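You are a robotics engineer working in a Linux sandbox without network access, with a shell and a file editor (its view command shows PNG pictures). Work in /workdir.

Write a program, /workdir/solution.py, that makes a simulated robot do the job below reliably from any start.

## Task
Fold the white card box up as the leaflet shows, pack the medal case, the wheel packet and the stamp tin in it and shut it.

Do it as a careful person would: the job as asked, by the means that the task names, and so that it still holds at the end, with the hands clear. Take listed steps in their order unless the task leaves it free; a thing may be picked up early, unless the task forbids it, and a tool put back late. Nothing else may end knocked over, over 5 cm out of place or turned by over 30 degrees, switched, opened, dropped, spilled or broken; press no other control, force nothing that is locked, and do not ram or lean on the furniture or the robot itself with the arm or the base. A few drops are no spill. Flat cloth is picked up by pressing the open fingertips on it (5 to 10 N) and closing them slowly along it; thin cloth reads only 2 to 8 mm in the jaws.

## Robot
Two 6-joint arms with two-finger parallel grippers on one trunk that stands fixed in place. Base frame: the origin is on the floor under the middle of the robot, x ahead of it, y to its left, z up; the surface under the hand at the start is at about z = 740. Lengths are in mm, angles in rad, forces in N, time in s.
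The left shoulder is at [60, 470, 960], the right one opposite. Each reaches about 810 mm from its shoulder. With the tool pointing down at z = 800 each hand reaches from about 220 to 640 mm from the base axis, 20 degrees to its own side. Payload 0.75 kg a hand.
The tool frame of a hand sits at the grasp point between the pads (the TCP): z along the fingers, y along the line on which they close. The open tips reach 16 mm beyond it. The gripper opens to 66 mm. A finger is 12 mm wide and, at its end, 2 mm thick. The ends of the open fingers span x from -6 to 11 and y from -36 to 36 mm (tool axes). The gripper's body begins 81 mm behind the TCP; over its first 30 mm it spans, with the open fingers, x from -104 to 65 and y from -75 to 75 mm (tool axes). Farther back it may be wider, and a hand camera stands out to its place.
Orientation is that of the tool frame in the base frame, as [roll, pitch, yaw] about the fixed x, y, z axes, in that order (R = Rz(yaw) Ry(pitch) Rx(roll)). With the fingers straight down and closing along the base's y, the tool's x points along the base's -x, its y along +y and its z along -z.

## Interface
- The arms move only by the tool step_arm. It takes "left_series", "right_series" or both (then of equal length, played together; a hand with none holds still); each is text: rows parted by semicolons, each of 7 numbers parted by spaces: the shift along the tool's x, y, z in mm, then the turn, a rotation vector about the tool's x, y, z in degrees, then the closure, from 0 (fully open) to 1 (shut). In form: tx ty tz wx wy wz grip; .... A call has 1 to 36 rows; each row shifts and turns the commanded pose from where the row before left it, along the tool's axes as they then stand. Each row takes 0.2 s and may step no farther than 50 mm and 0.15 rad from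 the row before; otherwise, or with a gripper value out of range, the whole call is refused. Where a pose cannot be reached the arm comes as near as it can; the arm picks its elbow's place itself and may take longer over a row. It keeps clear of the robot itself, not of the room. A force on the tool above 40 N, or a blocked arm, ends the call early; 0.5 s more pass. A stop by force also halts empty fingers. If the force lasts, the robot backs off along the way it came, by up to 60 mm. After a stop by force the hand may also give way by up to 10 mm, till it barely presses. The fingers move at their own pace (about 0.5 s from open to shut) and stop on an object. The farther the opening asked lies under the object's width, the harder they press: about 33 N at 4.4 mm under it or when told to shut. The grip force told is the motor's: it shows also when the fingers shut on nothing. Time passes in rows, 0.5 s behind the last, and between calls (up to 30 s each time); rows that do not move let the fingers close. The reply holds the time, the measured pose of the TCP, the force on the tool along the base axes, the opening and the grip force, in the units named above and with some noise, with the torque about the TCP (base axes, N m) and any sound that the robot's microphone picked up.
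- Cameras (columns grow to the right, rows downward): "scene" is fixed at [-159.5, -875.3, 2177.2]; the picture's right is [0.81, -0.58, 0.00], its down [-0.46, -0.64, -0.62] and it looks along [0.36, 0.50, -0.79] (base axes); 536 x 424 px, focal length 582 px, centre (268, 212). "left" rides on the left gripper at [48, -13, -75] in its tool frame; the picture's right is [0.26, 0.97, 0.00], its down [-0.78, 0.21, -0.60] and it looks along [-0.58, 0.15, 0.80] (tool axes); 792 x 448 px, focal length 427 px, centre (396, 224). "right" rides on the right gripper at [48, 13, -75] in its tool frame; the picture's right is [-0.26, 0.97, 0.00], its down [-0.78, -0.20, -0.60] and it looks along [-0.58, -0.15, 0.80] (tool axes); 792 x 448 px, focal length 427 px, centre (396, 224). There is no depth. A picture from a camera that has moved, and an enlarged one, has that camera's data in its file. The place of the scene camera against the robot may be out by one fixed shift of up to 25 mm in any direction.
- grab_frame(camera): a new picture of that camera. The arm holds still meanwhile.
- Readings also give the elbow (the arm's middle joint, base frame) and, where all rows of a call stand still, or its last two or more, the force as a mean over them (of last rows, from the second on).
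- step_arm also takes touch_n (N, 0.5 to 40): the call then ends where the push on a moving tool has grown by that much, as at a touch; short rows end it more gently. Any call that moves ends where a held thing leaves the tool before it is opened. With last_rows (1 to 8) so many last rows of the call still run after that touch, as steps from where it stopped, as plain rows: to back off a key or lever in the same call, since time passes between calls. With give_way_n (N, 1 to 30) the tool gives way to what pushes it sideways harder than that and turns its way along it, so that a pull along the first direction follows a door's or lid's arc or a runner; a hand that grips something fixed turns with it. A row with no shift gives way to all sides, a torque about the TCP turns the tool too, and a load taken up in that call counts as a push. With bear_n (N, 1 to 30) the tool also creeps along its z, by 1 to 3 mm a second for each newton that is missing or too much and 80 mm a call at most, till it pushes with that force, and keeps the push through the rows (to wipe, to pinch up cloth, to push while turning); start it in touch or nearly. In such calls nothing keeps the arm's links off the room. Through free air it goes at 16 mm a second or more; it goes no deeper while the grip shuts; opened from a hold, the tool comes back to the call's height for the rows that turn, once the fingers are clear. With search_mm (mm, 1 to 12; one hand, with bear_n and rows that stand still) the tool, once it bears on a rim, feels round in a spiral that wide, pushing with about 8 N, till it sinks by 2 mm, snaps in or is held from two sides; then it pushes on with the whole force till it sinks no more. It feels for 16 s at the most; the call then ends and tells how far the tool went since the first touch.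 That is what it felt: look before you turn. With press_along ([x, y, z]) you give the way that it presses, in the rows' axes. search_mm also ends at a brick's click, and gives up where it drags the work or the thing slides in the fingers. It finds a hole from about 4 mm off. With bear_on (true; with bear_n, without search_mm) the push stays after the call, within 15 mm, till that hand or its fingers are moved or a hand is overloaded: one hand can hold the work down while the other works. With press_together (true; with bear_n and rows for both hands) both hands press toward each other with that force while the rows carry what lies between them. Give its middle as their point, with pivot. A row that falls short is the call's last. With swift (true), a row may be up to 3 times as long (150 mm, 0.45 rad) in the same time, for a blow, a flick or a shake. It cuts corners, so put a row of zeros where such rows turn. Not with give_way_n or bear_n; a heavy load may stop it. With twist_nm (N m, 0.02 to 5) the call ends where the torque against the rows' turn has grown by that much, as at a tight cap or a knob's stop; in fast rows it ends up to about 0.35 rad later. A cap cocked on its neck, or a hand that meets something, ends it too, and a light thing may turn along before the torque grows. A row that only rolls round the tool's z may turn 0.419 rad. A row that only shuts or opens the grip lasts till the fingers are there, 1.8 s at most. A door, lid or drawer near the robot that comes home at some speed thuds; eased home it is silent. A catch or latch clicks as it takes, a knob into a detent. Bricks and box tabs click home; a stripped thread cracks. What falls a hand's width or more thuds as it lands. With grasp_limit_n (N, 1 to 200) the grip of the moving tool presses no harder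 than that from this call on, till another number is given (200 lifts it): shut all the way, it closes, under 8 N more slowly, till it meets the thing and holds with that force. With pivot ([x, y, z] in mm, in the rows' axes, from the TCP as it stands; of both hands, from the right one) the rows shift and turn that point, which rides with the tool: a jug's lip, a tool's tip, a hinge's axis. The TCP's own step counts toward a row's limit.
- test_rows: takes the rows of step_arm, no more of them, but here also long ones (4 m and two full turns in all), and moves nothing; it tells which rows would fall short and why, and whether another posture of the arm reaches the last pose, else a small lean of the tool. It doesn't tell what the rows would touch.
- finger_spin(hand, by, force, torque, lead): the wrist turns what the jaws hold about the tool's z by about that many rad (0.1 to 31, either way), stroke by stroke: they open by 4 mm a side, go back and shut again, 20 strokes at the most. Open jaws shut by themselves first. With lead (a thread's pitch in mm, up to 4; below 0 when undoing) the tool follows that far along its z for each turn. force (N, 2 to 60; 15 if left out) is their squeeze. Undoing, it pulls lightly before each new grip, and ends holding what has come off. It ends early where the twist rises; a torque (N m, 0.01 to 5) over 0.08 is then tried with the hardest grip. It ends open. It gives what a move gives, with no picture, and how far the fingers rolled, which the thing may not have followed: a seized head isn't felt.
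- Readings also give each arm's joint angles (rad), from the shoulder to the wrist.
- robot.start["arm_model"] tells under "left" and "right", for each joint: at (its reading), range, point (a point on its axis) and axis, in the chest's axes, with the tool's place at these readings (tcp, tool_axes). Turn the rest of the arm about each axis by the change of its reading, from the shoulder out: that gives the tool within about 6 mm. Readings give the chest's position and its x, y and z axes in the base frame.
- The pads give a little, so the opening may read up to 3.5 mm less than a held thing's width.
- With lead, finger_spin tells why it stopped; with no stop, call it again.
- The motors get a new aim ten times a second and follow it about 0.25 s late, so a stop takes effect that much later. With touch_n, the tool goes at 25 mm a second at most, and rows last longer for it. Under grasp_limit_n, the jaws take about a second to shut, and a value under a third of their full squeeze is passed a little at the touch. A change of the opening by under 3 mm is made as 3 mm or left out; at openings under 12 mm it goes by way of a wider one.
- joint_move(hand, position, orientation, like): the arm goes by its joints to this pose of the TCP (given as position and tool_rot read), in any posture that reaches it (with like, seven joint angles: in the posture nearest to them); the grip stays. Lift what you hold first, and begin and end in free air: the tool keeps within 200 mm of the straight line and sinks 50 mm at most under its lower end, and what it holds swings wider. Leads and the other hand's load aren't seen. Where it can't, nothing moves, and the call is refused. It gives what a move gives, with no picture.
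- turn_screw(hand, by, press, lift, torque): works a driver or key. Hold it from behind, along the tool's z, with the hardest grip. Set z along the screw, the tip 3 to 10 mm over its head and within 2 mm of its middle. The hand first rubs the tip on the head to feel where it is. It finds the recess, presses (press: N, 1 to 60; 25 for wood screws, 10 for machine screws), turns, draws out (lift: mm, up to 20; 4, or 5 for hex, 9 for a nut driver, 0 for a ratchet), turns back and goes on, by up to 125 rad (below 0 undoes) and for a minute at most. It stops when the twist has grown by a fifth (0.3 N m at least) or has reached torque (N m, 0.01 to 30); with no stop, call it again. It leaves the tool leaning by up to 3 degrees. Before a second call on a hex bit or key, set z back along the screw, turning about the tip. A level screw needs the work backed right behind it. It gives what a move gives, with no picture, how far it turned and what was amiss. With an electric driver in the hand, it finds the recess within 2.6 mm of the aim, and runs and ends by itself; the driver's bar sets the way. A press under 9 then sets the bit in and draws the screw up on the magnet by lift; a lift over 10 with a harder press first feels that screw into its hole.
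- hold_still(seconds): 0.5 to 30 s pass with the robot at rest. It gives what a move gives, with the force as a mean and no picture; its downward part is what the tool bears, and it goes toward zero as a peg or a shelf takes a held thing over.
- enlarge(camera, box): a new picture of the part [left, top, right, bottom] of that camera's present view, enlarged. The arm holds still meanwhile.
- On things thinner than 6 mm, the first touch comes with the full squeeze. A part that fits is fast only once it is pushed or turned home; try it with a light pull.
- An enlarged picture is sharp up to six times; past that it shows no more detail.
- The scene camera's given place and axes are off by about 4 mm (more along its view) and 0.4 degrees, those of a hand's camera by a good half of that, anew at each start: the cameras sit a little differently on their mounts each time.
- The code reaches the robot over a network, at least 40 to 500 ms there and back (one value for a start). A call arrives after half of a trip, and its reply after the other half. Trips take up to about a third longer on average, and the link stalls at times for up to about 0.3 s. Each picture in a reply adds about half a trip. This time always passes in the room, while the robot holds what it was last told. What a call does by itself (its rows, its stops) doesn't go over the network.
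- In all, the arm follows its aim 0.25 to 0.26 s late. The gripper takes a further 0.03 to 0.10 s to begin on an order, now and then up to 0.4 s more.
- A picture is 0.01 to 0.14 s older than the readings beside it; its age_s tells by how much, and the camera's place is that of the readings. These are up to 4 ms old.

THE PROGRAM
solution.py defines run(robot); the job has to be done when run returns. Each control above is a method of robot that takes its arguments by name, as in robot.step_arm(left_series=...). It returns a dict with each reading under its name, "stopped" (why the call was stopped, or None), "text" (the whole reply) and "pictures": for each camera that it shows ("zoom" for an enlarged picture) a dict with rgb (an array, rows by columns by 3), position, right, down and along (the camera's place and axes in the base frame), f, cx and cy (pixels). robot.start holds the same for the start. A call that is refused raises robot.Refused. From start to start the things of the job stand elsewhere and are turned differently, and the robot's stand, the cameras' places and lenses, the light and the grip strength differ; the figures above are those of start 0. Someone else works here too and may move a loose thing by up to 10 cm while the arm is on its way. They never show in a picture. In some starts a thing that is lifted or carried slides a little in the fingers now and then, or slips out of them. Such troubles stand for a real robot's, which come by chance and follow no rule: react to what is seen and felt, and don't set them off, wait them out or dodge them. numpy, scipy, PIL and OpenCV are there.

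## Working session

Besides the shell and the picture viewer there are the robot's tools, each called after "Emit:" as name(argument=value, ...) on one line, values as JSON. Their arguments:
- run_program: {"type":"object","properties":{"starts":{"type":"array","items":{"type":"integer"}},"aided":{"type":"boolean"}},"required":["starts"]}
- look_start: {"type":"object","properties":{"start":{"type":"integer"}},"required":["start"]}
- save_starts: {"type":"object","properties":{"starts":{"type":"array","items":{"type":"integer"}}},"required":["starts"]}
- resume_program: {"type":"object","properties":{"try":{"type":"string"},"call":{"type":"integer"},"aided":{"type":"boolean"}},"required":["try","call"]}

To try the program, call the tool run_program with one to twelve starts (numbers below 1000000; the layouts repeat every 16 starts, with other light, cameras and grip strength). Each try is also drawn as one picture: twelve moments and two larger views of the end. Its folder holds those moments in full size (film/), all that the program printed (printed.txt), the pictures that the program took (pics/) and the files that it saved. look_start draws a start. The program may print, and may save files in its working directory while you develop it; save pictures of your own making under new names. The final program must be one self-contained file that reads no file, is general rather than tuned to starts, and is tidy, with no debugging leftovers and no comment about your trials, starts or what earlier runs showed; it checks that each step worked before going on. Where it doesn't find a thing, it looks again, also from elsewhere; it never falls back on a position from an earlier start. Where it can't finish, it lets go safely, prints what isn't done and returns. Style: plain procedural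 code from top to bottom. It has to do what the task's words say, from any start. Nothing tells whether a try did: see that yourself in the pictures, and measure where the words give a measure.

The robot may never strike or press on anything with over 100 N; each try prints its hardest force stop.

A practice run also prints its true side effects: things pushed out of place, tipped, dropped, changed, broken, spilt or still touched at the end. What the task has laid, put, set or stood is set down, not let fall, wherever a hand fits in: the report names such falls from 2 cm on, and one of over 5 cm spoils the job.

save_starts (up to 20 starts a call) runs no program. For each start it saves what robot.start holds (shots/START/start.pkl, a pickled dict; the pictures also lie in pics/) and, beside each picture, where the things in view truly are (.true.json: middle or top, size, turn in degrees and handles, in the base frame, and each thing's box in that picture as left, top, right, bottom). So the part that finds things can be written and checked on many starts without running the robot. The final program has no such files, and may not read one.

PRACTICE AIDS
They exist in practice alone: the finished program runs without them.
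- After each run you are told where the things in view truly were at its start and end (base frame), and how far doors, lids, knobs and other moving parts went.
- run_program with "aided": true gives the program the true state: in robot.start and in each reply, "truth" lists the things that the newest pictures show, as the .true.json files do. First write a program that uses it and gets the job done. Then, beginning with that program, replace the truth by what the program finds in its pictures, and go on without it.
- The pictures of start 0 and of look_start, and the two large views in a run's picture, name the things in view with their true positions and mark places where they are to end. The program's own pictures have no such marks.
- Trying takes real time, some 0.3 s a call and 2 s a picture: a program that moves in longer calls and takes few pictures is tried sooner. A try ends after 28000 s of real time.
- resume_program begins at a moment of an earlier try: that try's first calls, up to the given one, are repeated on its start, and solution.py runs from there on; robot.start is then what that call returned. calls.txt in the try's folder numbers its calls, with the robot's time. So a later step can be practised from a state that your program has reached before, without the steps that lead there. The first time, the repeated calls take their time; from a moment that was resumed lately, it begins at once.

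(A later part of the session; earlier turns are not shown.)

Emit:
resume_program(try="090_start109", call=489, aided=true)

```text
start 109: the program ran to its end; ended at 2267 s after 252 calls; force stops 0; side effects: sale wheels was dropped, not set down; wheel packet was let fall 16 cm into its place; picture: runs/107_start109/film.png
truly, at the start (base frame, mm): white card box middle [376.0, -172.0, 741.0], turned 5.0 degrees; medal case middle [518.0, -361.0, 750.0], turned 62.0 degrees; white card box inside top [376.0, -170.0, 743.0], turned 5.0 degrees; wheel packet middle [274.0, 363.0, 750.0], turned -178.0 degrees; stamp tin middle [433.0, -456.0, 749.0], turned 171.0 degrees; white card box left front ear middle [276.0, -288.0, 741.0], turned to -0.0 degrees (shut 90.0, open 0.0); white card box wall top middle [388.0, -304.0, 741.0], turned to -0.0 degrees (shut 90.0, open 0.0); white card box inner wall middle [390.0, -331.0, 741.0], turned to 0.0 degrees (shut 90.0, open 0.0); white card box front wall middle [385.0, -277.0, 741.0], turned to -0.0 degrees (shut 90.0, open 0.0); white card box left lid wing middle [257.0, 28.0, 741.0], turned to 0.0 degrees (shut 90.0, open 0.0); white card box lid middle [358.0, 34.0, 741.0], turned to 0.0 degrees (shut 90.0, open 0.0); white card box left side middle [266.0, -181.0, 741.0], turned to 0.0 degrees (shut 90.0, open 0.0); white card box left back ear middle [257.0, -77.0, 741.0], turned to 0.0 degrees (shut 90.0, open 0.0); white card box lid flap middle [349.0, 129.0, 741.0], turned to 0.0 degrees (shut 90.0, open 0.0); white card box back wall middle [367.0, -66.0, 741.0], turned to -0.0 degrees (shut 90.0, open 0.0); white card box right front ear middle [496.0, -269.0, 741.0], turned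 to -0.0 degrees (shut 90.0, open 0.0)
truly, at the end (base frame, mm): white card box middle [384.0, 15.0, 741.0], turned -10.0 degrees; medal case middle [419.0, -8.0, 753.0], turned 169.0 degrees; white card box inside top [384.0, 17.0, 743.0], turned -10.0 degrees; wheel packet middle [316.0, 129.0, 755.0], turned 176.0 degrees; stamp tin middle [433.0, -456.0, 749.0], turned 171.0 degrees; white card box lid flap middle [434.0, 295.0, 805.0], turned to 51.4 degrees (shut 90.0, open 0.0); white card box left lid wing middle [340.0, 228.0, 786.0], turned to 93.2 degrees (shut 90.0, open 0.0); white card box lid middle [420.0, 215.0, 767.0], turned to 8.0 degrees (shut 90.0, open 0.0); white card box right lid wing middle [500.0, 199.0, 786.0], turned to 88.8 degrees (shut 90.0, open 0.0); white card box left back ear middle [338.0, 100.0, 766.0], turned to 95.1 degrees (shut 90.0, open 0.0); white card box back wall middle [402.0, 119.0, 744.0], turned to 7.0 degrees (shut 90.0, open 0.0)
truly, parts that move: white card box left front ear turns from 90 (shut) to 0 (open) degrees: -0 at the start, -0 to 89.6 on the way, 89.6 at the end; white card box wall top turns from 90 (shut) to 0 (open) degrees: -0 at the start, -0 to 80.4 on the way, 80.4 at the end; white card box inner wall turns from 90 (shut) to 0 (open) degrees: 0 at the start, 0 to 98.6 on the way, 98.6 at the end; white card box front wall turns from 90 (shut) to 0 (open) degrees: -0 at the start, -0 to 89.5 on the way, 89.5 at the end; white card box left lid wing turns from 90 (shut) to 0 (open) degrees: 0 at the start, 0 to 93.2 on the way, 93.2 at the end; white card box lid turns from 90 (shut) to 0 (open) degrees: 0 at the start, 0 to 14.8 on the way, 8 at the end; white card box left side turns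 from 90 (shut) to 0 (open) degrees: 0 at the start, 0 to 88.7 on the way, 88.7 at the end; white card box left back ear turns from 90 (shut) to 0 (open) degrees: 0 at the start, 0 to 95.1 on the way, 95.1 at the end
```

```bash
cd /workdir; cat runs/107_start109/brief.txt; tool/fm.sh 107
```

```text
#22 pack the medal case t=1752   (medal case off [-5.  1. -3.])Trying to pack the medal case: DROPPED.
  > x=382 y=24 yaw=-12 TRUE l:15 b:32
 fallen [445. -41. 797.] slopes [-3. -5. 84.] Trying to pack the medal case: the medal case is out of reach.
  >  TRUE l:15 b:32
 fallen [444. -40. 797.] slopes [-7.  3. 83.]   (medal case off [  2.   3. -14.])  >  TRUE l:15 b:32
#23 pack the wheel packet t=1987 Trying to pack the wheel packet: DROPPED.
  > b=6 w+=86 fl=49 y=18
 fallen [315. 132. 756.] slopes [ 3.  4. 85.]   (wheel packet off [-3.  7.  5.])Trying to pack the wheel packet: the wheel packet is out of reach.
  > 
 fallen [315. 132. 757.] slopes [ 1.  3. 87.]   (wheel packet off [3. 2. 0.])Trying to pack the wheel packet: the wheel packet is out of reach.
  > 
 fallen [315. 132. 756.] slopes [-3. -4. 85.]   (wheel packet off [4. 2. 0.])Trying to pack the wheel packet: the wheel packet is out of reach.
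  > l=12 TRUE l:8
 fallen [315. 132. 756.] slopes [ 3.  3. 85.]   (wheel packet off [3. 2. 0.])Trying to pack the wheel packet: the wheel packet is out of reach.
  >  TRUE l:8
Stopped: could not pack the wheel packet. Not done: packing the goods, shutting the box.
end t=2267 real 785
```

View /workdir/pics/s.png

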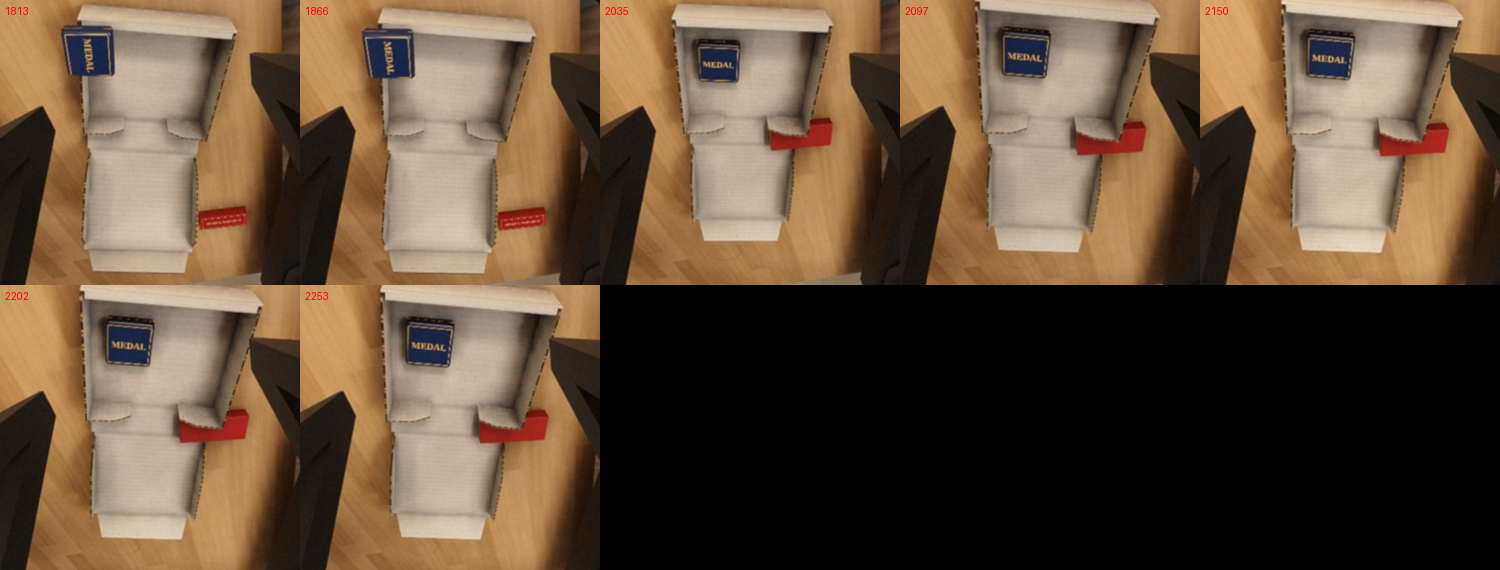

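```bash
cd /workdir; cp solution_101.py solution.py; python3 - <<'E'
def sub(f,a,b,n=1):
    s=open(f).read(); assert s.count(a)==n,(f,a,s.count(a)); open(f,'w').write(s.replace(a,b))
f='src/h_skills.py'; s=open(f).read()
a=s.index('def card_in_jaws'); b=s.index('def plan_good')
s=s[:a]+'''def card_in_jaws(pose, width):
    """Whether the fingers would catch standing card as they shut on a thing of this width."""
    (R, origin), (Q, t, _) = box_frame(state['box']), card_shape({})
    stroke = np.linspace(width - 8, pose[2], 6) / 2
    line = tips(pose) + 3.5 * pose[1][:, 0] + np.outer([stroke, -stroke], pose[1][:, 1])
    return np.any((gaps((line - origin) @ R, Q, t, PANEL_LOW - [9, 9, 0], PANEL_HIGH + [9, 9, 0]) < 1)
                  & (np.abs(Q[:, :, 2] @ R.T @ pose[1][:, 1]) > 0.5))


'''+s[b:]
open(f,'w').write(s)
sub(f,"card_in_jaws(grasp_pose(place, option[0], 66))","card_in_jaws(grasp_pose(place, option[0], 66), size[1])")
sub(f,"card_in_jaws(start)","card_in_jaws(start, size[k])")
sub(f,'''    """Look for a good that has left the fingers, and lay it on the table if it lies askew or on top of something."""
''','''    """Look for a good that has left the fingers, and lay it on the table if it lies askew, on something or hemmed in."""
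''')
sub(f,'''        return seek_good(name, views)
    spots =''','''        seek_good(name, views)
        draw_out(name)
        if in_box(name) or plan_good(name, state['goods'][name])[0] < HARD:
            return
        Q, middle = good_frame(name, state['goods'][name])
    spots =''')
E
cd tool; ./mk.py lib; sed -i 's/10\[345\]/10[3457]/' t4.py; ./py t4.py
```

```text
105_start109/fallen_1852.pkl medal case [ 71. -48.  57.] 1.3 right (np.float64(54.0), array([ 71., -44.,  54.]), array([ 0.  ,  0.26, -0.96])) 0.1
105_start109/fallen_2027.pkl wheel packet [-83.  94.  26.] 9.7 left (np.float64(20.0), array([-108.,   97.,   29.]), array([ 0.06,  0.17, -0.98])) 0.1
105_start109/fallen_2102.pkl wheel packet [-83.  92.  25.] 9.3 left (np.float64(20.0), array([-109.,   94.,   29.]), array([ 0.03,  0.11, -0.99])) 0.1
105_start109/fallen_2178.pkl wheel packet [-82.  92.  26.] 9.0 left (np.float64(20.0), array([-108.,   93.,   29.]), array([ 0.02,  0.07, -1.  ])) 0.1
105_start109/fallen_2392.pkl wheel packet [-335.  600.   24.] 2.6 left (np.float64(20.0), array([-332.,  600.,   27.]), array([ 0.  ,  0.04, -1.  ])) 0.1
107_start109/fallen_1851.pkl medal case [ 74. -50.  57.] 1.3 right (np.float64(54.0), array([ 74., -46.,  54.]), array([-0.  ,  0.26, -0.96])) 0.1
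107_start109/fallen_1904.pkl medal case [ 74. -50.  57.] 1.4 right (np.float64(54.0), array([ 73., -46.,  55.]), array([-0.01,  0.26, -0.96])) 0.2
107_start109/fallen_2082.pkl wheel packet [-86. 102.  16.] 7.1 left (np.float64(40.0), array([-111.,   99.,   11.]), array([ 0.  ,  0.08, -1.  ])) 0.1
107_start109/fallen_2134.pkl wheel packet [-86. 102.  17.] 6.7 left (np.float64(40.0), array([-111.,   99.,   12.]), array([ 0.  ,  0.05, -1.  ])) 0.1
107_start109/fallen_2186.pkl wheel packet [-86. 102.  16.] 6.8 left (np.float64(40.0), array([-112.,  100.,   11.]), array([ 0.  ,  0.06, -1.  ])) 0.1
107_start109/fallen_2238.pkl wheel packet [-87. 102.  16.] 6.8 left (np.float64(40.0), array([-112.,   99.,   11.]), array([ 0.  ,  0.06, -1.  ])) 0.1
```

```bash
cd /workdir/tool; ./mk.py from=90:109:22 x=x_drop.py "drops={'m':-2,'w':60,'s':-14}"
```

```text
resume 090_start109 ['489', '1750.7', 's', 'hold_still'] 1750.7
```

Emit:
resume_program(try="090_start109", call=489, aided=true)

```text
start 109: the program ran to its end; ended at 2573 s after 280 calls; force stops 2, the hardest at 50 N; side effects: none; picture: runs/108_start109/film.png
truly, at the start (base frame, mm): white card box middle [376.0, -172.0, 741.0], turned 5.0 degrees; medal case middle [518.0, -361.0, 750.0], turned 62.0 degrees; white card box inside top [376.0, -170.0, 743.0], turned 5.0 degrees; wheel packet middle [274.0, 363.0, 750.0], turned -178.0 degrees; stamp tin middle [433.0, -456.0, 749.0], turned 171.0 degrees; white card box left front ear middle [276.0, -288.0, 741.0], turned to -0.0 degrees (shut 90.0, open 0.0); white card box wall top middle [388.0, -304.0, 741.0], turned to -0.0 degrees (shut 90.0, open 0.0); white card box inner wall middle [390.0, -331.0, 741.0], turned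 to 0.0 degrees (shut 90.0, open 0.0); white card box front wall middle [385.0, -277.0, 741.0], turned to -0.0 degrees (shut 90.0, open 0.0); white card box left lid wing middle [257.0, 28.0, 741.0], turned to 0.0 degrees (shut 90.0, open 0.0); white card box lid middle [358.0, 34.0, 741.0], turned to 0.0 degrees (shut 90.0, open 0.0); white card box left side middle [266.0, -181.0, 741.0], turned to 0.0 degrees (shut 90.0, open 0.0); white card box left back ear middle [257.0, -77.0, 741.0], turned to 0.0 degrees (shut 90.0, open 0.0); white card box lid flap middle [349.0, 129.0, 741.0], turned to 0.0 degrees (shut 90.0, open 0.0); white card box back wall middle [367.0, -66.0, 741.0], turned to -0.0 degrees (shut 90.0, open 0.0); white card box right front ear middle [496.0, -269.0, 741.0], turned to -0.0 degrees (shut 90.0, open 0.0)
truly, at the end (base frame, mm): white card box middle [341.0, -389.0, 758.0], turned -23.0 degrees; medal case middle [400.0, -355.0, 758.0], turned 63.0 degrees; white card box inside top [342.0, -387.0, 759.0], turned -23.0 degrees; wheel packet middle [314.0, -265.0, 753.0], turned 163.0 degrees; stamp tin middle [433.0, -456.0, 749.0], turned 171.0 degrees; white card box wall top middle [315.0, -451.0, 821.0], turned to 80.5 degrees (shut 90.0, open 0.0); white card box inner wall middle [314.0, -452.0, 798.0], turned to 98.5 degrees (shut 90.0, open 0.0); white card box front wall middle [311.0, -459.0, 798.0], turned to 89.5 degrees (shut 90.0, open 0.0); white card box right side middle [423.0, -419.0, 782.0], turned to 88.7 degrees (shut 90.0, open 0.0); white card box left side middle [263.0, -351.0, 782.0], turned to 89.7 degrees (shut 90.0, open 0.0); white card box right back ear middle [430.0, -335.0, 766.0], turned to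 83.2 degrees (shut 90.0, open 0.0); white card box left back ear middle [319.0, -288.0, 765.0], turned to 84.1 degrees (shut 90.0, open 0.0); white card box back wall middle [382.0, -294.0, 741.0], turned to 11.6 degrees (shut 90.0, open 0.0); white card box right lid wing middle [498.0, -233.0, 768.0], turned to 88.7 degrees (shut 90.0, open 0.0); white card box left lid wing middle [347.0, -169.0, 768.0], turned to 93.2 degrees (shut 90.0, open 0.0); white card box lid middle [421.0, -202.0, 750.0], turned to 6.1 degrees (shut 90.0, open 0.0)
truly, parts that move: white card box left front ear turns from 90 (shut) to 0 (open) degrees: -0 at the start, -0 to 89.6 on the way, 89.6 at the end; white card box wall top turns from 90 (shut) to 0 (open) degrees: -0 at the start, -0 to 80.5 on the way, 80.5 at the end; white card box inner wall turns from 90 (shut) to 0 (open) degrees: 0 at the start, 0 to 98.6 on the way, 98.5 at the end; white card box front wall turns from 90 (shut) to 0 (open) degrees: -0 at the start, -0 to 89.5 on the way, 89.5 at the end; white card box left lid wing turns from 90 (shut) to 0 (open) degrees: 0 at the start, 0 to 153.5 on the way, 93.2 at the end; white card box lid turns from 90 (shut) to 0 (open) degrees: 0 at the start, 0 to 14.8 on the way, 6.1 at the end; white card box left side turns from 90 (shut) to 0 (open) degrees: 0 at the start, 0 to 91.7 on the way, 89.7 at the end; white card box left back ear turns from 90 (shut) to 0 (open) degrees: 0 at the start, 0 to 98.6 on the way, 84.1 at the end
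```

```bash
cd /workdir; cat runs/108_start109/brief.txt; tool/fm.sh 108
```

```text
#22 pack the medal case t=1752   (medal case off [-5.  1. -1.])Trying to pack the medal case: DROPPED.
  > x=382 y=24 yaw=-12 TRUE l:15
 fallen [452. -51. 797.] slopes [ 0.  7. 83.]   (medal case off [ 2.  1. -6.])  >  TRUE l:14
#23 pack the wheel packet t=1927 Trying to pack the wheel packet: DROPPED.
  > b=3 y=19
 fallen [329. 133. 767.] slopes [ 0. 47. 43.]   (wheel packet off [ 4. -1.  2.])   !stop t=2075 stopped in row 3 (right hand): the force on the tool passed its limit at 41 N (the readings are from after the
Trying to pack the wheel packet: stopped in row 3 (right hand): the force on the tool passed its limit at 41 N (the readings are from after the stop); the commanded pose is now the measured one.
  > b=0 l=67 w+=0 x=348 y=-94 yaw=93 TRUE w+:89 l:8 b:6 be-:87 box [ -7. 220.  90.] SCORE 17
  > l=63 x=110 y=544 yaw=-30 TRUE l:8 w+:89 b:6 be-:87 box [-245.  858.  -32.] SCORE -45
  > l=13 w+=88 be+=97 x=354 y=-314 yaw=2 TRUE be-:87 l:8 SCORE 430
  > be-=88 TRUE l:8
 fallen [ 275. -215.  757.] slopes [ 2.  1. 88.]    !stop t=2195 stopped in row 10 (right hand): the force on the tool passed its limit at 50 N (the readings are from after th
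Trying to pack the wheel packet: stopped in row 10 (right hand): the force on the tool passed its limit at 50 N (the readings are from after the stop); the commanded pose is now the measured one.
  > l=7 be+=84 be-=94 x=334 y=-296 yaw=-14 SCORE 364
 fallen [ 289. -163.  754.] slopes [-1.  3. 87.]   (wheel packet off [-1.  5.  1.])  > fl=46 x=350 y=-391 yaw=-21 TRUE be-:84 fl:52 b:12 T:7 box [ 4. -4.  1.] SCORE 112
  > l=12 w+=11 fl=29 x=448 y=-166 yaw=-59 TRUE be-:84 fl:52 l:6 b:12 w+:89 T:7 box [102. 221. -37.] SCORE -113
  > l=8 w+=87 fl=50 x=340 y=-392 yaw=-23 TRUE be-:84 b:12 T:7 box [-6. -5. -1.] SCORE 86
  > l=100 x=45 y=-26 yaw=-56 TRUE l:6 be-:84 b:12 T:7 box [-302.  361.  -34.] SCORE -18
  > l=21 x=232 y=-532 yaw=-36 TRUE T:7 box [-114. -145.  -14.] SCORE -46
Trying to pack the wheel packet: the box is not to be seen.
  > l=5 be+=76 be-=86 x=350 y=-388 yaw=-21 TRUE be+:83 b:12 T:7 box [ 4. -2.  1.] SCORE 159
  > w+=12 fl=33 be+=84 be-=94 x=453 y=-168 yaw=-60 TRUE be-:84 fl:52 b:12 w+:89 T:7 box [107. 219. -38.] SCORE -116
  > l=8 w+=89 fl=50 x=347 y=-394 yaw=-22 TRUE be-:84 b:12 T:7 box [ 1. -7.  0.] SCORE 153
  > x=70 y=-121 yaw=9 TRUE be-:84 b:12 T:7 box [-276.  266.   31.] SCORE -42
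  > l=18 x=206 y=-522 yaw=-43 TRUE T:7 box [-140. -135.  -21.] SCORE -22
Stopped: the box is not to be seen. Not done: packing the goods, shutting the box.
end t=2573 real 1168
```

View /workdir/pics/s.png

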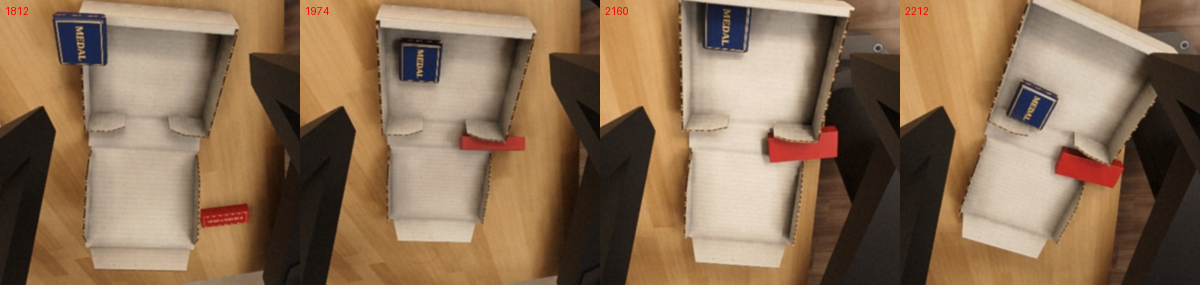

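```bash
cd /workdir; sed -n '/fallen \[329/,/SCORE 17/p' runs/108_start109/log.txt | cut -c1-150; sed -n '/fallen \[275/,/SCORE 364/p' runs/108_start109/log.txt | cut -c1-150;  sed -n '/fallen \[289/,/SCORE 112/p' runs/108_start109/log.txt | cut -c1-150
```

```text
 fallen [329. 133. 767.] slopes [0. 47. 43.]
    2027 l[-133 413 254] e[-2 0 -1] 66.0 |
    2032 r[-58 74 127] e[1 1 1] 33.7 |
    2035 r[-58 74 57] e[0 2 1] 33.7 |
    2038 r[-70 100 29] e[4 -2 0] 33.7 | be-=76 b=2 dx=-3 dy=3
    2040 r[-70 100 29] e[3 0 0] 17.8 | be-=82 dx=-8 dy=10 dyaw=-4
    2044 r[-70 100 85] e[1 -2 -4] 8.6 | T=11 dx=-12 dy=19 dyaw=-6
    2056 r[-47 -275 51] e[2 3 2] 10.9 | be-=99 T=5 dx=36 dy=-329 dyaw=13
    2058 r[-47 -275 25] e[4 4 7] 13.9 F24 | be-=96 s-=92 T=0 dy=-333
    2058 r[-47 -275 25] e[5 3 3] 25.4 |
    2061 r[-25 -322 79] e[1 1 1] 25.7 |
    2062 r[-25 -322 109] e[2 2 1] 25.7 |
    2063 l[-133 413 254] e[-2 0 -1] 66.0 |
    2067 r[-136 -301 240] e[-2 0 0] 65.7 |
    2069 l[-133 413 254] e[-2 0 -1] 66.0 |
    2071 r[-56 -249 110] e[0 1 2] 65.7 |
    2074 r[-56 -249 46] e[1 4 8] 65.3 F22 | be-=91
  (wheel packet off [4. -1. 2.])
   !stop t=2075 stopped in row 3 (right hand): the force on the tool passed its limit at 41 N (the readings are from after the
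    2075 r[-56 -241 54] e[0 0 0] 66.0 | be-=83 b=6
Trying to pack the wheel packet: stopped in row 3 (right hand): the force on the tool passed its limit at 41 N (the readings are from after the stop);
    2076 r[-56 -241 54] e[1 -1 0] 65.7 | be-=86
    2078 r[-53 -247 88] e[2 2 5] 65.7 |
    2080 r[-51 -253 138] e[1 1 4] 65.7 |
    2085 l[-28 265 268] e[1 1 6] 66.0 |
    2089 r[29 -122 270] e[1 -1 5] 65.7 |
  > b=0 l=67 w+=0 x=348 y=-94 yaw=93 TRUE w+:89 l:8 b:6 be-:87 box [-7. 220. 90.] SCORE 17
 fallen [275. -215. 757.] slopes [2. 1. 88.]
    2186 l[7 765 254] e[0 2 1] 66.0 |
    2190 r[-33 112 114] e[0 -1 0] 53.8 |
    2192 r[-33 112 44] e[2 2 2] 53.8 |
   !stop t=2195 stopped in row 10 (right hand): the force on the tool passed its limit at 50 N (the readings are from after th
    2195 r[-36 131 29] e[0 0 0] 53.8 | b=38 l=0 be+=84 T=23 dx=-3 dy=3
Trying to pack the wheel packet: stopped in row 10 (right hand): the force on the tool passed its limit at 50 N (the readings are from after the stop)
    2196 r[-36 131 29] e[0 1 1] 65.7 | l=4 dy=-2
    2198 r[-29 131 63] e[3 3 7] 65.7 | be-=95 b=3 l=6 T=0 dx=-22 dy=20 dyaw=-17
    2201 r[-23 131 112] e[1 2 6] 65.7 |
    2206 l[-22 321 211] e[-1 -2 1] 66.0 |
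    2210 r[16 -89 304] e[-2 2 7] 65.7 |
  > l=7 be+=84 be-=94 x=334 y=-296 yaw=-14 SCORE 364
 fallen [289. -163. 754.] slopes [-1. 3. 87.]
  (wheel packet off [-1. 5. 1.])
    2248 l[-187 723 254] e[0 -1 0] 66.0 |
    2252 r[-75 122 106] e[0 0 1] 65.7 |
    2254 r[-75 122 42] e[0 2 2] 65.7 |
    2256 l[-187 723 254] e[0 -1 0] 66.0 |
    2260 r[-127 39 240] e[1 -2 -3] 65.7 |
    2275 r[-73 120 6] e[10 1 7] 66.0 | be-=87 b=36 w-=154 l=-0 T=22 dy=12 dyaw=2
    2281 r[-73 120 6] e[1 -3 -2] 42.2 | be-=80 b=0 w-=93 l=6 T=0 dx=-13 dy=14 dyaw=-1
    2285 r[-73 120 62] e[0 -4 -2] 42.2 | s-=89 T=21 dy=4
    2291 r[-19 33 65] e[0 -1 1] 42.2 | T=23 dx=27 dy=-87 dyaw=-7
    2292 r[-11 29 65] e[-1 -3 -2] 42.2 | dx=33 dy=-93
    2294 r[-11 29 19] e[1 0 -2] 42.2 | T=7 dy=-82 dyaw=-10
    2296 r[-11 29 9] e[0 -3 0] 42.2 | be-=82
    2297 r[-11 29 9] e[0 -3 -1] 46.2 | be-=84 b=12 dy=-85
    2300 r[-11 29 84] e[-1 -2 0] 46.2 | dyaw=-8
    2304 l[-77 306 257] e[-2 0 -2] 66.0 |
    2309 r[16 -79 283] e[-3 0 0] 66.0 |
  > fl=46 x=350 y=-391 yaw=-21 TRUE be-:84 fl:52 b:12 T:7 box [4. -4. 1.] SCORE 112
```

```bash
cd /workdir; cp solution_101.py solution.py; python3 - <<'E'
def sub(f,a,b,n=1):
    s=open(f).read(); assert s.count(a)==n,(f,a,s.count(a)); open(f,'w').write(s.replace(a,b))
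f='src/h_skills.py'; s=open(f).read()
a=s.index('def card_in_jaws'); b=s.index('def plan_good')
s=s[:a]+'''def card_in_jaws(pose, width):
    """Whether the fingers would catch standing card as they shut on a thing of this width."""
    (R, origin), (Q, t, _) = box_frame(state['box']), card_shape({})
    stroke = np.linspace(width - 8, pose[2] + 6, 6) / 2
    swept = tips(pose) + np.array(list(product((-4, 1, 6, 11), (*stroke, *-stroke), range(0, -37, -12)))) @ pose[1].T
    return np.any((gaps((swept - origin) @ R, Q, t, PANEL_LOW, PANEL_HIGH) < 2) & (np.abs(Q[:, 2, 2]) < 0.6))


'''+s[b:]
a=s.index('def recover_good'); b=s.index('# ---------------------------------------------------------------- moving the box')
s=s[:a]+'''def right_good(hand, name, Q, middle, width, start, end):
    """Grasp a good, which has these axes and this middle, at the pose start, and let go of it at the pose end."""
    park(other_hand(hand))
    travel(hand, raised(backed(start, 40), 70))
    move(hand, backed(start, 40))
    trim(hand)
    move(hand, start, step=4)
    grasp(hand, name, width, 1.5)
    carry_good(hand, name, Q, middle, end)
    move(hand, backed(end, 0, 0.0), step=4)
    release(hand, end[2])
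    move(hand, raised(pose_aimed(hand), 30), grasp_limit_n=200)


def recover_good(name):
    """Look for a good that has left the fingers, and lay it on the table if it lies askew, on something or hemmed in."""
    views, plain = views_round(state['goods'][name][:3]), np.inf
    Q, middle = find_fallen(views, name) or (np.eye(3), np.zeros(3))
    if block_corners(name, Q, middle)[:, 2].max() < TABLE + GOODS[name][2] + 12:
        seek_good(name, views)
        draw_out(name)
        plain, (Q, middle) = plan_good(name, state['goods'][name])[0], good_frame(name, state['goods'][name])
        if plain < EASY or in_box(name):
            return
    spots, place = free_spots(name, state['box']), state['goods'].pop(name)
    try:
        cost, hand, option, _ = cheapest(plan_righting(each, name, Q, middle, spots) for each in HANDS)
        if min(cost, plain) == np.inf:
            raise Trouble('the %s is out of reach' % name)
        if plain <= cost:
            return
        place = vec(*middle[:2], TABLE, 0)
        right_good(hand, name, Q, middle, *option)
        place = vec(*tips(option[2])[:2], TABLE, 0)
    finally:
        state['goods'][name] = place
    seek_good(name)
    look()


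'''+s[b:]
open(f,'w').write(s)
sub(f,'''def grasp(hand, name, width, slack):
    move(hand, backed(pose_aimed(hand), 0, 0.0), grasp_limit_n=12)
    wait(1)
    if not -5 < jaws(hand) - width < slack:
        raise Trouble('the fingers do not hold the %s' % name)
''','''def grasp(hand, name, width, slack):
    """Shut the fingers on a good and lift it a little; card that is caught with it makes it seem wider."""
    for height in (0, 16):
        move(hand, raised(backed(pose_aimed(hand), 0, 0.0), height), step=6, grasp_limit_n=12)
        wait(1)
        if not -5 < jaws(hand) - width < slack:
            raise Trouble('the fingers do not hold the %s' % name)
''')
E
grep -n "def carry_good" -A22 src/h_skills.py | tail -8
```

```text
295-    way = [raised(pose, max(heights[max(0, k - 1):k + 2])) for k, pose in enumerate(poses)]
296-    move(hand, way[0], step=6)
297-    move(hand, *way[1:], step=14)
298-
299-
300-def move_good(name, goal):
301-    """Pick a good up and set it down at the place goal."""
302-    hand, grip, start, end = pick(name, goal)
```

```bash
cd /workdir; python3 - <<'E'
def sub(f,a,b,n=1):
    s=open(f).read(); assert s.count(a)==n,(f,a,s.count(a)); open(f,'w').write(s.replace(a,b))
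f='src/h_skills.py'
sub(f,'''    """Shut the fingers on a good and lift it a little; card that is caught with it makes it seem wider."""
    for height in (0, 16):
        move(hand, raised(backed(pose_aimed(hand), 0, 0.0), height), step=6, grasp_limit_n=12)
        wait(1)
        if not -5 < jaws(hand) - width < slack:
            raise Trouble('the fingers do not hold the %s' % name)
''','''    """Shut the fingers on a good; card that is caught with it makes it seem wider."""
    move(hand, backed(pose_aimed(hand), 0, 0.0), grasp_limit_n=12)
    wait(1)
    if not -5 < jaws(hand) - width < slack:
        raise Trouble('the fingers do not hold the %s' % name)
''')
sub(f,'''    move(hand, way[0], step=6)
    move(hand, *way[1:], step=14)
''','''    width = jaws(hand)
    move(hand, way[0], step=6)
    if abs(jaws(hand) - width) > 4:
        move(hand, poses[0], step=6)
        raise Trouble('the %s does not come up in the fingers' % name)
    move(hand, *way[1:], step=14)
''')
sub(f,"grasp(hand, name, GOODS[name][1], 3)","grasp(hand, name, GOODS[name][1], 1.8 + 0.1 * abs(grip[2]))")
E
sed -n '/^def grasp_pose/,/^# ---.*moving the box/p' src/h_skills.py | sed -n 1,40p; grep -n "47\.[0-2] |\|46\.[89] |" runs/08*/log.txt runs/09*/log.txt | head -5; grep -n " 55\.[3-7] |" runs/08*/log.txt runs/09*/log.txt | awk -F: '{print $1}' | uniq -c | sort -rn | head -3; cat tool/ds.sh; ls /tmp/st | wc -l
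```

```text
def grasp_pose(place, grip, opening, height=0.0):
    """The pose that holds a good at place, or this much higher."""
    turn, tilt, bank = grip
    T = rot_z(place[3] + turn) @ rot_x(np.radians(bank)) @ axes(lean(tilt, X), Y)
    return place[:3] + (6 + 0.35 * abs(bank) + height) * UP - TIP * T[:, 2] - 3 * T[:, 0], T, opening, NO_PUSH


def card_in_jaws(pose, width):
    """Whether the fingers would catch standing card as they shut on a thing of this width."""
    (R, origin), (Q, t, _) = box_frame(state['box']), card_shape({})
    stroke = np.linspace(width - 8, pose[2] + 6, 6) / 2
    swept = tips(pose) + np.array(list(product((-4, 1, 6, 11), (*stroke, *-stroke), range(0, -37, -12)))) @ pose[1].T
    return np.any((gaps((swept - origin) @ R, Q, t, PANEL_LOW, PANEL_HIGH) < 2) & (np.abs(Q[:, 2, 2]) < 0.6))


def plan_good(name, goal):
    """The hand, its grip and the good's yaw at the goal, for taking a good to the place goal."""
    place, size, shapes = state['goods'].pop(name), GOODS[name], [card_shape({})]
    options = [(0.1 * abs(tilt) + 0.7 * abs(bank), ((turn, tilt, bank), goal + [0, 0, 0, flip - turn]))
               for turn in np.arange(symmetry(name)) * 2 * np.pi / symmetry(name)
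               for tilt in range(-40, 41, 10) for bank in (0, 12, -12) for flip in (0, np.pi)]

    def steps(option):
        if card_in_jaws(grasp_pose(place, option[0], 66), size[1]):
            return []
        return [(grasp_pose(where, option[0], opening, height), shapes) for where, opening, height in
                ((place, 66, 0), (place, 66, 80), *((option[1], size[1] + 6, height) for height in (120, 60, 0)))]

    plan = cheapest(plan_pair(hand, options, steps, ()) for hand in HANDS)
    state['goods'][name] = place
    return plan


def draw_good(name, goal):
    """Draw a good to the point goal with the finger tips on its top."""
    place = state['goods'].pop(name)
    way = np.append(goal[:2] - place[:2], 0)
    options = [(0.1 * tilt, axes(lean(tilt, level(heading)), level(heading + turn)))
               for tilt, heading, turn in product(range(0, 51, 10), range(0, 360, 45), (90, 270))]

runs/081_start22/log.txt:470:    1996 r[118 -415 10] e[-1 -1 0] 46.8 |
runs/081_start22/log.txt:471:    1999 r[118 -415 36] e[0 1 1] 46.8 |
runs/081_start22/log.txt:472:    2010 r[-28 -24 99] e[-2 1 -2] 46.8 |
runs/081_start22/log.txt:473:    2012 r[-27 -23 99] e[0 1 0] 46.8 |
runs/081_start22/log.txt:474:    2015 r[-27 -23 23] e[2 0 1] 46.8 |
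     53 runs/081_start25/log.txt
     50 runs/082_start40/log.txt
     32 runs/081_start22/log.txt
#!/bin/bash
cd /workdir/tool
./dr.sh "$@" > /tmp/ds.txt
python3 - <<'P'
import re
for l in open('/tmp/ds.txt'):
    c=[int(x) for x in re.findall(r'\[c(\d+)',l)]; n=re.findall(r'layout (\w+?)#',l+'#')
    bad=re.findall(r'(?:Trying|Stopped|Traceback|\w+Error)[^#*\[]{0,110}',l)
    print('%s c%d *%d%s'%(n[0] if n else l[:20],max(c,default=0),l.count('*'),'' if 'calls' in l else ' CUT'),*dict.fromkeys(bad),end='\n' if bad else ' | ')
P
129
```

```bash
cd /workdir/tool; ./mk.py lib; cat > t5.py <<'E'
from vis import *
import glob,time,collections
rng=np.random.default_rng(0); C=collections.Counter(); bad=[]
for f in sorted(glob.glob('/workdir/runs/090*/state_22.pkl')+glob.glob('/workdir/runs/088*/state_22.pkl')):
    S=pickle.load(open(f,'rb'))
    for k in range(14):
        state.update(pickle.loads(pickle.dumps(S))); state['folds'].update(back=5,lid=8); state['locked']=True
        name=list(GOODS)[k%3]; size=GOODS[name]; R,o=box_frame(state['box']); Qc,tc,_=card_shape({}); steep=np.abs(Qc[:,2,2])<.6
        while 1:
            p=vec(rng.uniform(-140,140),rng.uniform(-130,290),0); yaw=rng.uniform(0,np.pi)
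            pts=p+np.array([[x,y,z] for x in np.linspace(-.5,.5,40) for y in np.linspace(-.5,.5,20) for z in (1.2,1.9)])*size@rot_z(yaw).T
            g=gaps(pts,Qc,tc,PANEL_LOW,PANEL_HIGH)[:,steep].min()
            if 0<g<10: break
        on=abs(p[0])<100 and p[1]>-80; z=on*(3+.09*max(0,p[1]-82)+.14*max(0,p[1]-130))
        slope=on*np.interp(p[1],(80,100,130,160),(0,5,9,13))
        Q=R@rot_x(np.radians(slope))@rot_z(yaw); m=o+R@p+(z+size[2]/2)*UP
        state['goods'][name]=vec(*m[:2],TABLE,yaw+state['box'][2]); plain=np.inf
        flat=block_corners(name,Q,m)[:,2].max()<TABLE+size[2]+12
        if flat: plain=plan_good(name,state['goods'][name])[0]
        if in_box(name): C['in box '+('pick' if plan_good(name,slot(name))[0]<EASY else 'draw')]+=1; continue
        spots=free_spots(name,state['box']); del state['goods'][name]
        c=cheapest(plan_righting(each,name,Q,m,spots) for each in HANDS)[0]
        kind='plain' if plain<EASY else 'right' if c<16 else 'hard' if min(c,plain)<np.inf else 'none'
        C[kind]+=1
        if kind in('hard','none'): bad.append((kind,f[18:26],name[0],p[:2].round().tolist(),round(np.degrees(yaw)),round(m[0]),len(spots),round(min(c,plain,99))))
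print(C)
for b in sorted(bad): print(*b)
E
./py t5.py
```

```text
Counter({'right': 87, 'plain': 68, 'in box pick': 23, 'none': 23, 'hard': 14, 'in box draw': 9})
hard start110 w [-135.0, -16.0] 59 222 387 25
hard start111 s [-133.0, -43.0] 54 248 276 18
hard start111 w [-130.0, -28.0] 111 255 260 30
hard start115 m [130.0, -82.0] 58 541 401 16
hard start50/ s [-119.0, 70.0] 77 289 324 25
hard start50/ w [-119.0, -27.0] 103 289 341 20
hard start50/ w [134.0, 118.0] 58 543 341 20
hard start53/ s [-23.0, 285.0] 75 386 367 21
hard start53/ w [65.0, 108.0] 176 473 395 17
hard start53/ w [123.0, 134.0] 41 532 395 17
hard start57/ s [132.0, -18.0] 119 246 342 20
hard start57/ w [139.0, -97.0] 127 221 352 19
hard start62/ s [133.0, 187.0] 21 630 399 30
hard start72/ s [-115.0, 176.0] 80 295 244 24
none start108 s [-48.0, 189.0] 95 350 374 99
none start108 w [-37.0, 289.0] 150 382 351 99
none start108 w [21.0, 262.0] 8 433 351 99
none start109 s [26.0, 279.0] 149 464 481 99
none start111 s [-8.0, 265.0] 26 430 276 99
none start111 s [118.0, 33.0] 85 510 276 99
none start115 s [15.0, 289.0] 39 424 431 99
none start115 s [118.0, 46.0] 81 529 431 99
none start48/ s [-26.0, 252.0] 8 383 370 99
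none start48/ s [-3.0, 280.0] 140 406 370 99
none start53/ w [114.0, 186.0] 89 523 395 99
none start53/ w [123.0, 18.0] 78 532 395 99
none start54/ s [-41.0, -113.0] 177 344 364 99
none start54/ s [54.0, 285.0] 126 594 364 99
none start54/ s [120.0, 206.0] 71 622 364 99
none start54/ w [18.0, 280.0] 141 559 333 99
none start57/ s [-51.0, -108.0] 179 405 342 99
none start61/ s [64.0, 105.0] 4 441 437 99
none start62/ m [123.0, 224.0] 80 637 427 99
none start72/ w [-57.0, 231.0] 90 353 241 99
none start72/ w [-32.0, 282.0] 25 378 241 99
none start72/ w [-12.0, 288.0] 29 398 241 99
none start99/ w [29.0, -110.0] 175 439 370 99
```

```bash
cd /workdir; python3 - <<'E'
def sub(f,a,b,n=1):
    s=open(f).read(); assert s.count(a)==n,(f,a,s.count(a)); open(f,'w').write(s.replace(a,b))
f='src/h_skills.py'; s=open(f).read()
a=s.index('def card_in_jaws'); b=s.index('def plan_good')
s=s[:a]+'''def meets_wall(points):
    """Whether any of these points is on card that stands upright."""
    (R, origin), (Q, t, _) = box_frame(state['box']), card_shape({})
    return np.any((gaps((points - origin) @ R, Q, t, PANEL_LOW, PANEL_HIGH) < 2) & (np.abs(Q[:, 2, 2]) < 0.6))


def card_in_jaws(pose, width):
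    """Whether the fingers would catch card as they shut on a thing of this width."""
    stroke = np.linspace(width - 8, pose[2] + 6, 6) / 2
    return meets_wall(tips(pose) + list(product((-4, 1, 6, 11), (*stroke, *-stroke), (0, -12, -24, -36))) @ pose[1].T)


'''+s[b:]
a=s.index('def right_good'); b=s.index('# ---------------------------------------------------------------- moving the box')
s=s[:a]+'''def right_good(name, Q, middle):
    """Lay a good, which has these axes and this middle, flat on the table."""
    spots = free_spots(name, state['box'])
    del state['goods'][name]
    try:
        _, hand, option, _ = cheapest(plan_righting(each, name, Q, middle, spots) for each in HANDS)
        if option is None:
            raise Trouble('the %s is out of reach' % name)
        width, start, end = option
        park(other_hand(hand))
        travel(hand, raised(backed(start, 40), 70))
        move(hand, backed(start, 40))
        trim(hand)
        move(hand, start, step=4)
        grasp(hand, name, width, 1.5)
        carry_good(hand, name, Q, middle, end)
        move(hand, backed(end, 0, 0.0), step=4)
        release(hand, end[2])
        move(hand, raised(pose_aimed(hand), 30), grasp_limit_n=200)
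        middle = tips(end)
    finally:
        state['goods'][name] = vec(*middle[:2], TABLE, 0)
    seek_good(name)
    look()


def recover_good(name):
    """Look for a good that has left the fingers, and see to it that it lies flat and free."""
    views = views_round(state['goods'][name][:3])
    fallen = find_fallen(views, name)
    if fallen and block_corners(name, *fallen)[:, 2].max() > TABLE + GOODS[name][2] + 12:
        return right_good(name, *fallen)
    seek_good(name, views)
    draw_out(name)
    draw_clear(name)


'''+s[b:]
open(f,'w').write(s)
sub(f,'''def grasp(hand, name, width, slack):
''','''def draw_clear(name):
    """Draw a good a little way off, if card hems it in and it can be grasped more easily from there."""
    place, (Q, middle) = state['goods'][name], good_frame(name, state['goods'][name])
    body = middle + list(product(*[np.linspace(-0.5, 0.5, 14)] * 2, [0.5])) * (GOODS[name] - 12) @ Q.T

    def cost(way):
        state['goods'][name] = place + np.append(way, 0)
        return plan_good(name, state['goods'][name])[0] + 0.1 * np.linalg.norm(way) + 6 * way.any()

    ways = [distance * Q @ level(heading) for distance in (20, 40, 60) for heading in range(0, 360, 45)]
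    ways = [way for way in ways if (middle + way)[0] > 250 and cdist([middle + way], state['table']).min() < 50
            and not any(meets_wall(body + part * way) for part in (0.3, 0.6, 1))]
    way = min([np.zeros(3), *ways], key=cost)
    state['goods'][name] = place
    if way.any():
        draw_good(name, middle + way)
        look()


def grasp(hand, name, width, slack):
''')
sub('src/i_job.py','''        if in_box(name) and plan_good(name, slot(name))[0] > EASY:
            draw_good(name, slot(name))
            look()
''','')
E
cd tool; ./mk.py lib; python3 - <<'E'
s=open('t5.py').read()
a=s.index("        if flat: plain"); b=s.index("print(C)")
s=s[:a]+'''        spots=free_spots(name,state['box']); drawn.clear(); t=time.time()
        if flat:
            try: draw_out(name); draw_clear(name); c=plan_good(name,slot(name))[0]
            except Trouble: c=np.inf
        else:
            del state['goods'][name]; c=cheapest(plan_righting(each,name,Q,m,spots) for each in HANDS)[0]
        T=max(T,time.time()-t)
        kind=('drawn ' if drawn else 'flat ' if flat else 'high ')+('ok' if c<16 else 'hard' if c<np.inf else 'none'); C[kind]+=1
        if c>=16: bad.append((kind,f[18:26],name[0],p[:2].round().tolist(),round(np.degrees(yaw)),round(m[0]),round(min(c,99))))
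print(T)
'''+s[b:]
s=s.replace("rng=np","""import lib
drawn=[]; T=0
for n in 'park travel move trim look'.split(): setattr(lib,n,lambda *a,**k:0)
lib.seek_good=lambda *a:drawn.append(1)
rng=np""",1)
open('t5.py','w').write(s)
E
./py t5.py
```

```text
5.3309760093688965
Counter({'flat ok': 71, 'high ok': 58, 'drawn ok': 52, 'flat hard': 15, 'high none': 13, 'drawn hard': 9, 'drawn none': 4, 'flat none': 1, 'high hard': 1})
drawn hard start111 s [-133.0, -43.0] 54 248 17
drawn hard start115 s [118.0, 46.0] 81 529 20
drawn hard start50/ m [-114.0, 113.0] 36 295 22
drawn hard start52/ m [-116.0, 114.0] 132 292 24
drawn hard start54/ s [120.0, 206.0] 71 622 28
drawn hard start57/ s [-51.0, -108.0] 179 405 27
drawn hard start62/ m [123.0, 224.0] 80 637 36
drawn hard start72/ m [-110.0, 107.0] 33 300 22
drawn hard start99/ m [50.0, 38.0] 99 460 20
drawn none start109 s [-136.0, -72.0] 147 234 99
drawn none start110 m [-121.0, -101.0] 46 218 99
drawn none start110 w [-135.0, -16.0] 59 222 99
drawn none start53/ w [123.0, 18.0] 78 532 99
flat hard start108 w [8.0, -125.0] 152 340 23
flat hard start111 w [-130.0, -28.0] 111 255 30
flat hard start48/ m [-121.0, 223.0] 12 288 23
flat hard start48/ m [-40.0, 110.0] 58 371 20
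flat hard start48/ m [128.0, 259.0] 135 538 23
flat hard start50/ w [134.0, 118.0] 58 543 20
flat hard start52/ m [-121.0, 195.0] 148 287 28
flat hard start53/ m [-40.0, 109.0] 91 368 18
flat hard start53/ w [123.0, 134.0] 41 532 19
flat hard start57/ m [-125.0, -36.0] 15 493 20
flat hard start57/ s [132.0, -18.0] 119 246 20
flat hard start62/ m [12.0, 108.0] 75 488 18
flat hard start62/ s [133.0, 187.0] 21 630 29
flat hard start72/ m [-117.0, 74.0] 80 293 16
flat hard start99/ m [47.0, 110.0] 95 457 20
flat none start50/ w [-119.0, -27.0] 103 289 99
high hard start53/ s [-23.0, 285.0] 75 386 21
high none start108 s [-48.0, 189.0] 95 350 99
high none start108 w [-37.0, 289.0] 150 382 99
high none start108 w [21.0, 262.0] 8 433 99
high none start109 s [26.0, 279.0] 149 464 99
high none start111 s [-8.0, 265.0] 26 430 99
high none start115 s [15.0, 289.0] 39 424 99
high none start48/ s [-26.0, 252.0] 8 383 99
high none start48/ s [-3.0, 280.0] 140 406 99
high none start54/ s [54.0, 285.0] 126 594 99
high none start54/ w [18.0, 280.0] 141 559 99
high none start72/ w [-57.0, 231.0] 90 353 99
high none start72/ w [-32.0, 282.0] 25 378 99
high none start72/ w [-12.0, 288.0] 29 398 99
```

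```bash
cd /workdir/tool; ./mk.py from=90:109:22 x=x_drop.py "drops={'m':-22,'w':60,'s':-14}"
```

```text
resume 090_start109 ['489', '1750.7', 's', 'hold_still'] 1750.7
```

Emit:
resume_program(try="090_start109", call=489, aided=true)

```text
start 109: the program ran to its end; ended at 2248 s after 224 calls; force stops 0; side effects: sale wheels was dropped, not set down; wheel packet was let fall 14 cm into its place; picture: runs/109_start109/film.png
truly, at the start (base frame, mm): white card box middle [376.0, -172.0, 741.0], turned 5.0 degrees; medal case middle [518.0, -361.0, 750.0], turned 62.0 degrees; white card box inside top [376.0, -170.0, 743.0], turned 5.0 degrees; wheel packet middle [274.0, 363.0, 750.0], turned -178.0 degrees; stamp tin middle [433.0, -456.0, 749.0], turned 171.0 degrees; white card box left front ear middle [276.0, -288.0, 741.0], turned to -0.0 degrees (shut 90.0, open 0.0); white card box wall top middle [388.0, -304.0, 741.0], turned to -0.0 degrees (shut 90.0, open 0.0); white card box inner wall middle [390.0, -331.0, 741.0], turned to 0.0 degrees (shut 90.0, open 0.0); white card box front wall middle [385.0, -277.0, 741.0], turned to -0.0 degrees (shut 90.0, open 0.0); white card box left lid wing middle [257.0, 28.0, 741.0], turned to 0.0 degrees (shut 90.0, open 0.0); white card box lid middle [358.0, 34.0, 741.0], turned to 0.0 degrees (shut 90.0, open 0.0); white card box left side middle [266.0, -181.0, 741.0], turned to 0.0 degrees (shut 90.0, open 0.0); white card box left back ear middle [257.0, -77.0, 741.0], turned to 0.0 degrees (shut 90.0, open 0.0); white card box lid flap middle [349.0, 129.0, 741.0], turned to 0.0 degrees (shut 90.0, open 0.0); white card box back wall middle [367.0, -66.0, 741.0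], turned to -0.0 degrees (shut 90.0, open 0.0); white card box right front ear middle [496.0, -269.0, 741.0], turned to -0.0 degrees (shut 90.0, open 0.0)
truly, at the end (base frame, mm): white card box middle [326.0, 41.0, 741.0], turned -6.0 degrees; medal case middle [360.0, 18.0, 753.0], turned 174.0 degrees; white card box inside top [326.0, 43.0, 743.0], turned -6.0 degrees; wheel packet middle [253.0, 150.0, 753.0], turned 166.0 degrees; stamp tin middle [433.0, -456.0, 749.0], turned 171.0 degrees; white card box lid flap middle [356.0, 330.0, 781.0], turned to 51.4 degrees (shut 90.0, open 0.0); white card box left lid wing middle [266.0, 254.0, 771.0], turned to 93.2 degrees (shut 90.0, open 0.0); white card box lid middle [347.0, 245.0, 753.0], turned to 8.4 degrees (shut 90.0, open 0.0); white card box right lid wing middle [429.0, 237.0, 771.0], turned to 88.8 degrees (shut 90.0, open 0.0); white card box back wall middle [337.0, 146.0, 741.0], turned to 0.0 degrees (shut 90.0, open 0.0); white card box left back ear middle [274.0, 122.0, 766.0], turned to 96.4 degrees (shut 90.0, open 0.0); white card box right back ear middle [394.0, 110.0, 766.0], turned to 95.0 degrees (shut 90.0, open 0.0)
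truly, parts that move: white card box left front ear turns from 90 (shut) to 0 (open) degrees: -0 at the start, -0 to 89.6 on the way, 89.6 at the end; white card box wall top turns from 90 (shut) to 0 (open) degrees: -0 at the start, -0 to 80.4 on the way, 80.4 at the end; white card box inner wall turns from 90 (shut) to 0 (open) degrees: 0 at the start, 0 to 98.6 on the way, 98.6 at the end; white card box front wall turns from 90 (shut) to 0 (open) degrees: -0 at the start, -0 to 89.5 on the way, 89.5 at the end; white card box left lid wing turns from 90 (shut) to 0 (open) degrees: 0 at the start, 0 to 93.2 on the way, 93.2 at the end; white card box lid turns from 90 (shut) to 0 (open) degrees: 0 at the start, 0 to 14.8 on the way, 8.4 at the end; white card box left side turns from 90 (shut) to 0 (open) degrees: 0 at the start, 0 to 88.7 on the way, 88.7 at the end; white card box left back ear turns from 90 (shut) to 0 (open) degrees: 0 at the start, 0 to 96.5 on the way, 96.4 at the end
```

```bash
cd /workdir; cp solution_101.py solution.py; cat runs/109_start109/brief.txt; tool/fm.sh 109; sed -n '/^#23/,$p' runs/109_start109/log.txt | grep -v " 6[56]\.[0-9] |" | head -40
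```

```text
#22 pack the medal case t=1752   (medal case off [-5.  1. -1.])Trying to pack the medal case: DROPPED.
  > x=382 y=24 yaw=-12
 fallen [382. -13. 751.] slopes [ 4.  0. 86.]   (medal case off [-0. -4. -3.])  (medal case off [-1. -5.  0.])  > 
#23 pack the wheel packet t=1899 Trying to pack the wheel packet: DROPPED.
  > b=7 y=18
 fallen [323. 132. 756.] slopes [ 1.  0. 89.]   > b=0 w+=85 x=356 y=30 yaw=-7
Trying to pack the wheel packet: the wheel packet is out of reach.
  > 
 fallen [289. 140. 753.] slopes [-1.  4. 85.]   > x=326 y=43
Trying to pack the wheel packet: the wheel packet is out of reach.
  > 
 fallen [251. 152. 754.] slopes [-1.  4. 86.] Trying to pack the wheel packet: the wheel packet is out of reach.
  > 
 fallen [250. 152. 754.] slopes [ 0. -6. 84.] Trying to pack the wheel packet: the wheel packet is out of reach.
  > 
Stopped: could not pack the wheel packet. Not done: packing the goods, shutting the box.
end t=2248 real 738
#23 pack the wheel packet t=1899 
    1920 l[-176 313 5] e[0 -1 1] 39.3 |
    1923 l[-176 313 21] e[-1 0 1] 39.3 |
    1930 l[-79 140 167] e[-2 1 0] 39.3 |
Trying to pack the wheel packet: DROPPED.
  > b=7 y=18
 fallen [323. 132. 756.] slopes [1. 0. 89.]
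    2008 l[-115 104 80] e[0 4 -1] 20.1 |
    2010 l[-76 100 32] e[-2 0 2] 20.1 |
    2015 l[-115 104 80] e[0 -2 -1] 20.1 | b=0 dx=-29 dy=8 dyaw=3
  > b=0 w+=85 x=356 y=30 yaw=-7
Trying to pack the wheel packet: the wheel packet is out of reach.
  > 
 fallen [289. 140. 753.] slopes [-1. 4. 85.]
    2092 l[-120 103 81] e[2 -1 1] 20.1 |
    2094 l[-81 97 33] e[1 -1 -1] 20.1 |
    2100 l[-120 103 81] e[1 1 0] 20.1 | dx=-32 dy=11 dyaw=2
  > x=326 y=43
Trying to pack the wheel packet: the wheel packet is out of reach.
  > 
    2165 r[-81 -24 175] e[0 1 1] 65.3 F23 |
 fallen [251. 152. 754.] slopes [-1. 4. 86.]
Trying to pack the wheel packet: the wheel packet is out of reach.
  > 
 fallen [250. 152. 754.] slopes [0. -6. 84.]
Trying to pack the wheel packet: the wheel packet is out of reach.
  > 
Stopped: could not pack the wheel packet. Not done: packing the goods, shutting the box.
end t=2248 real 738
```

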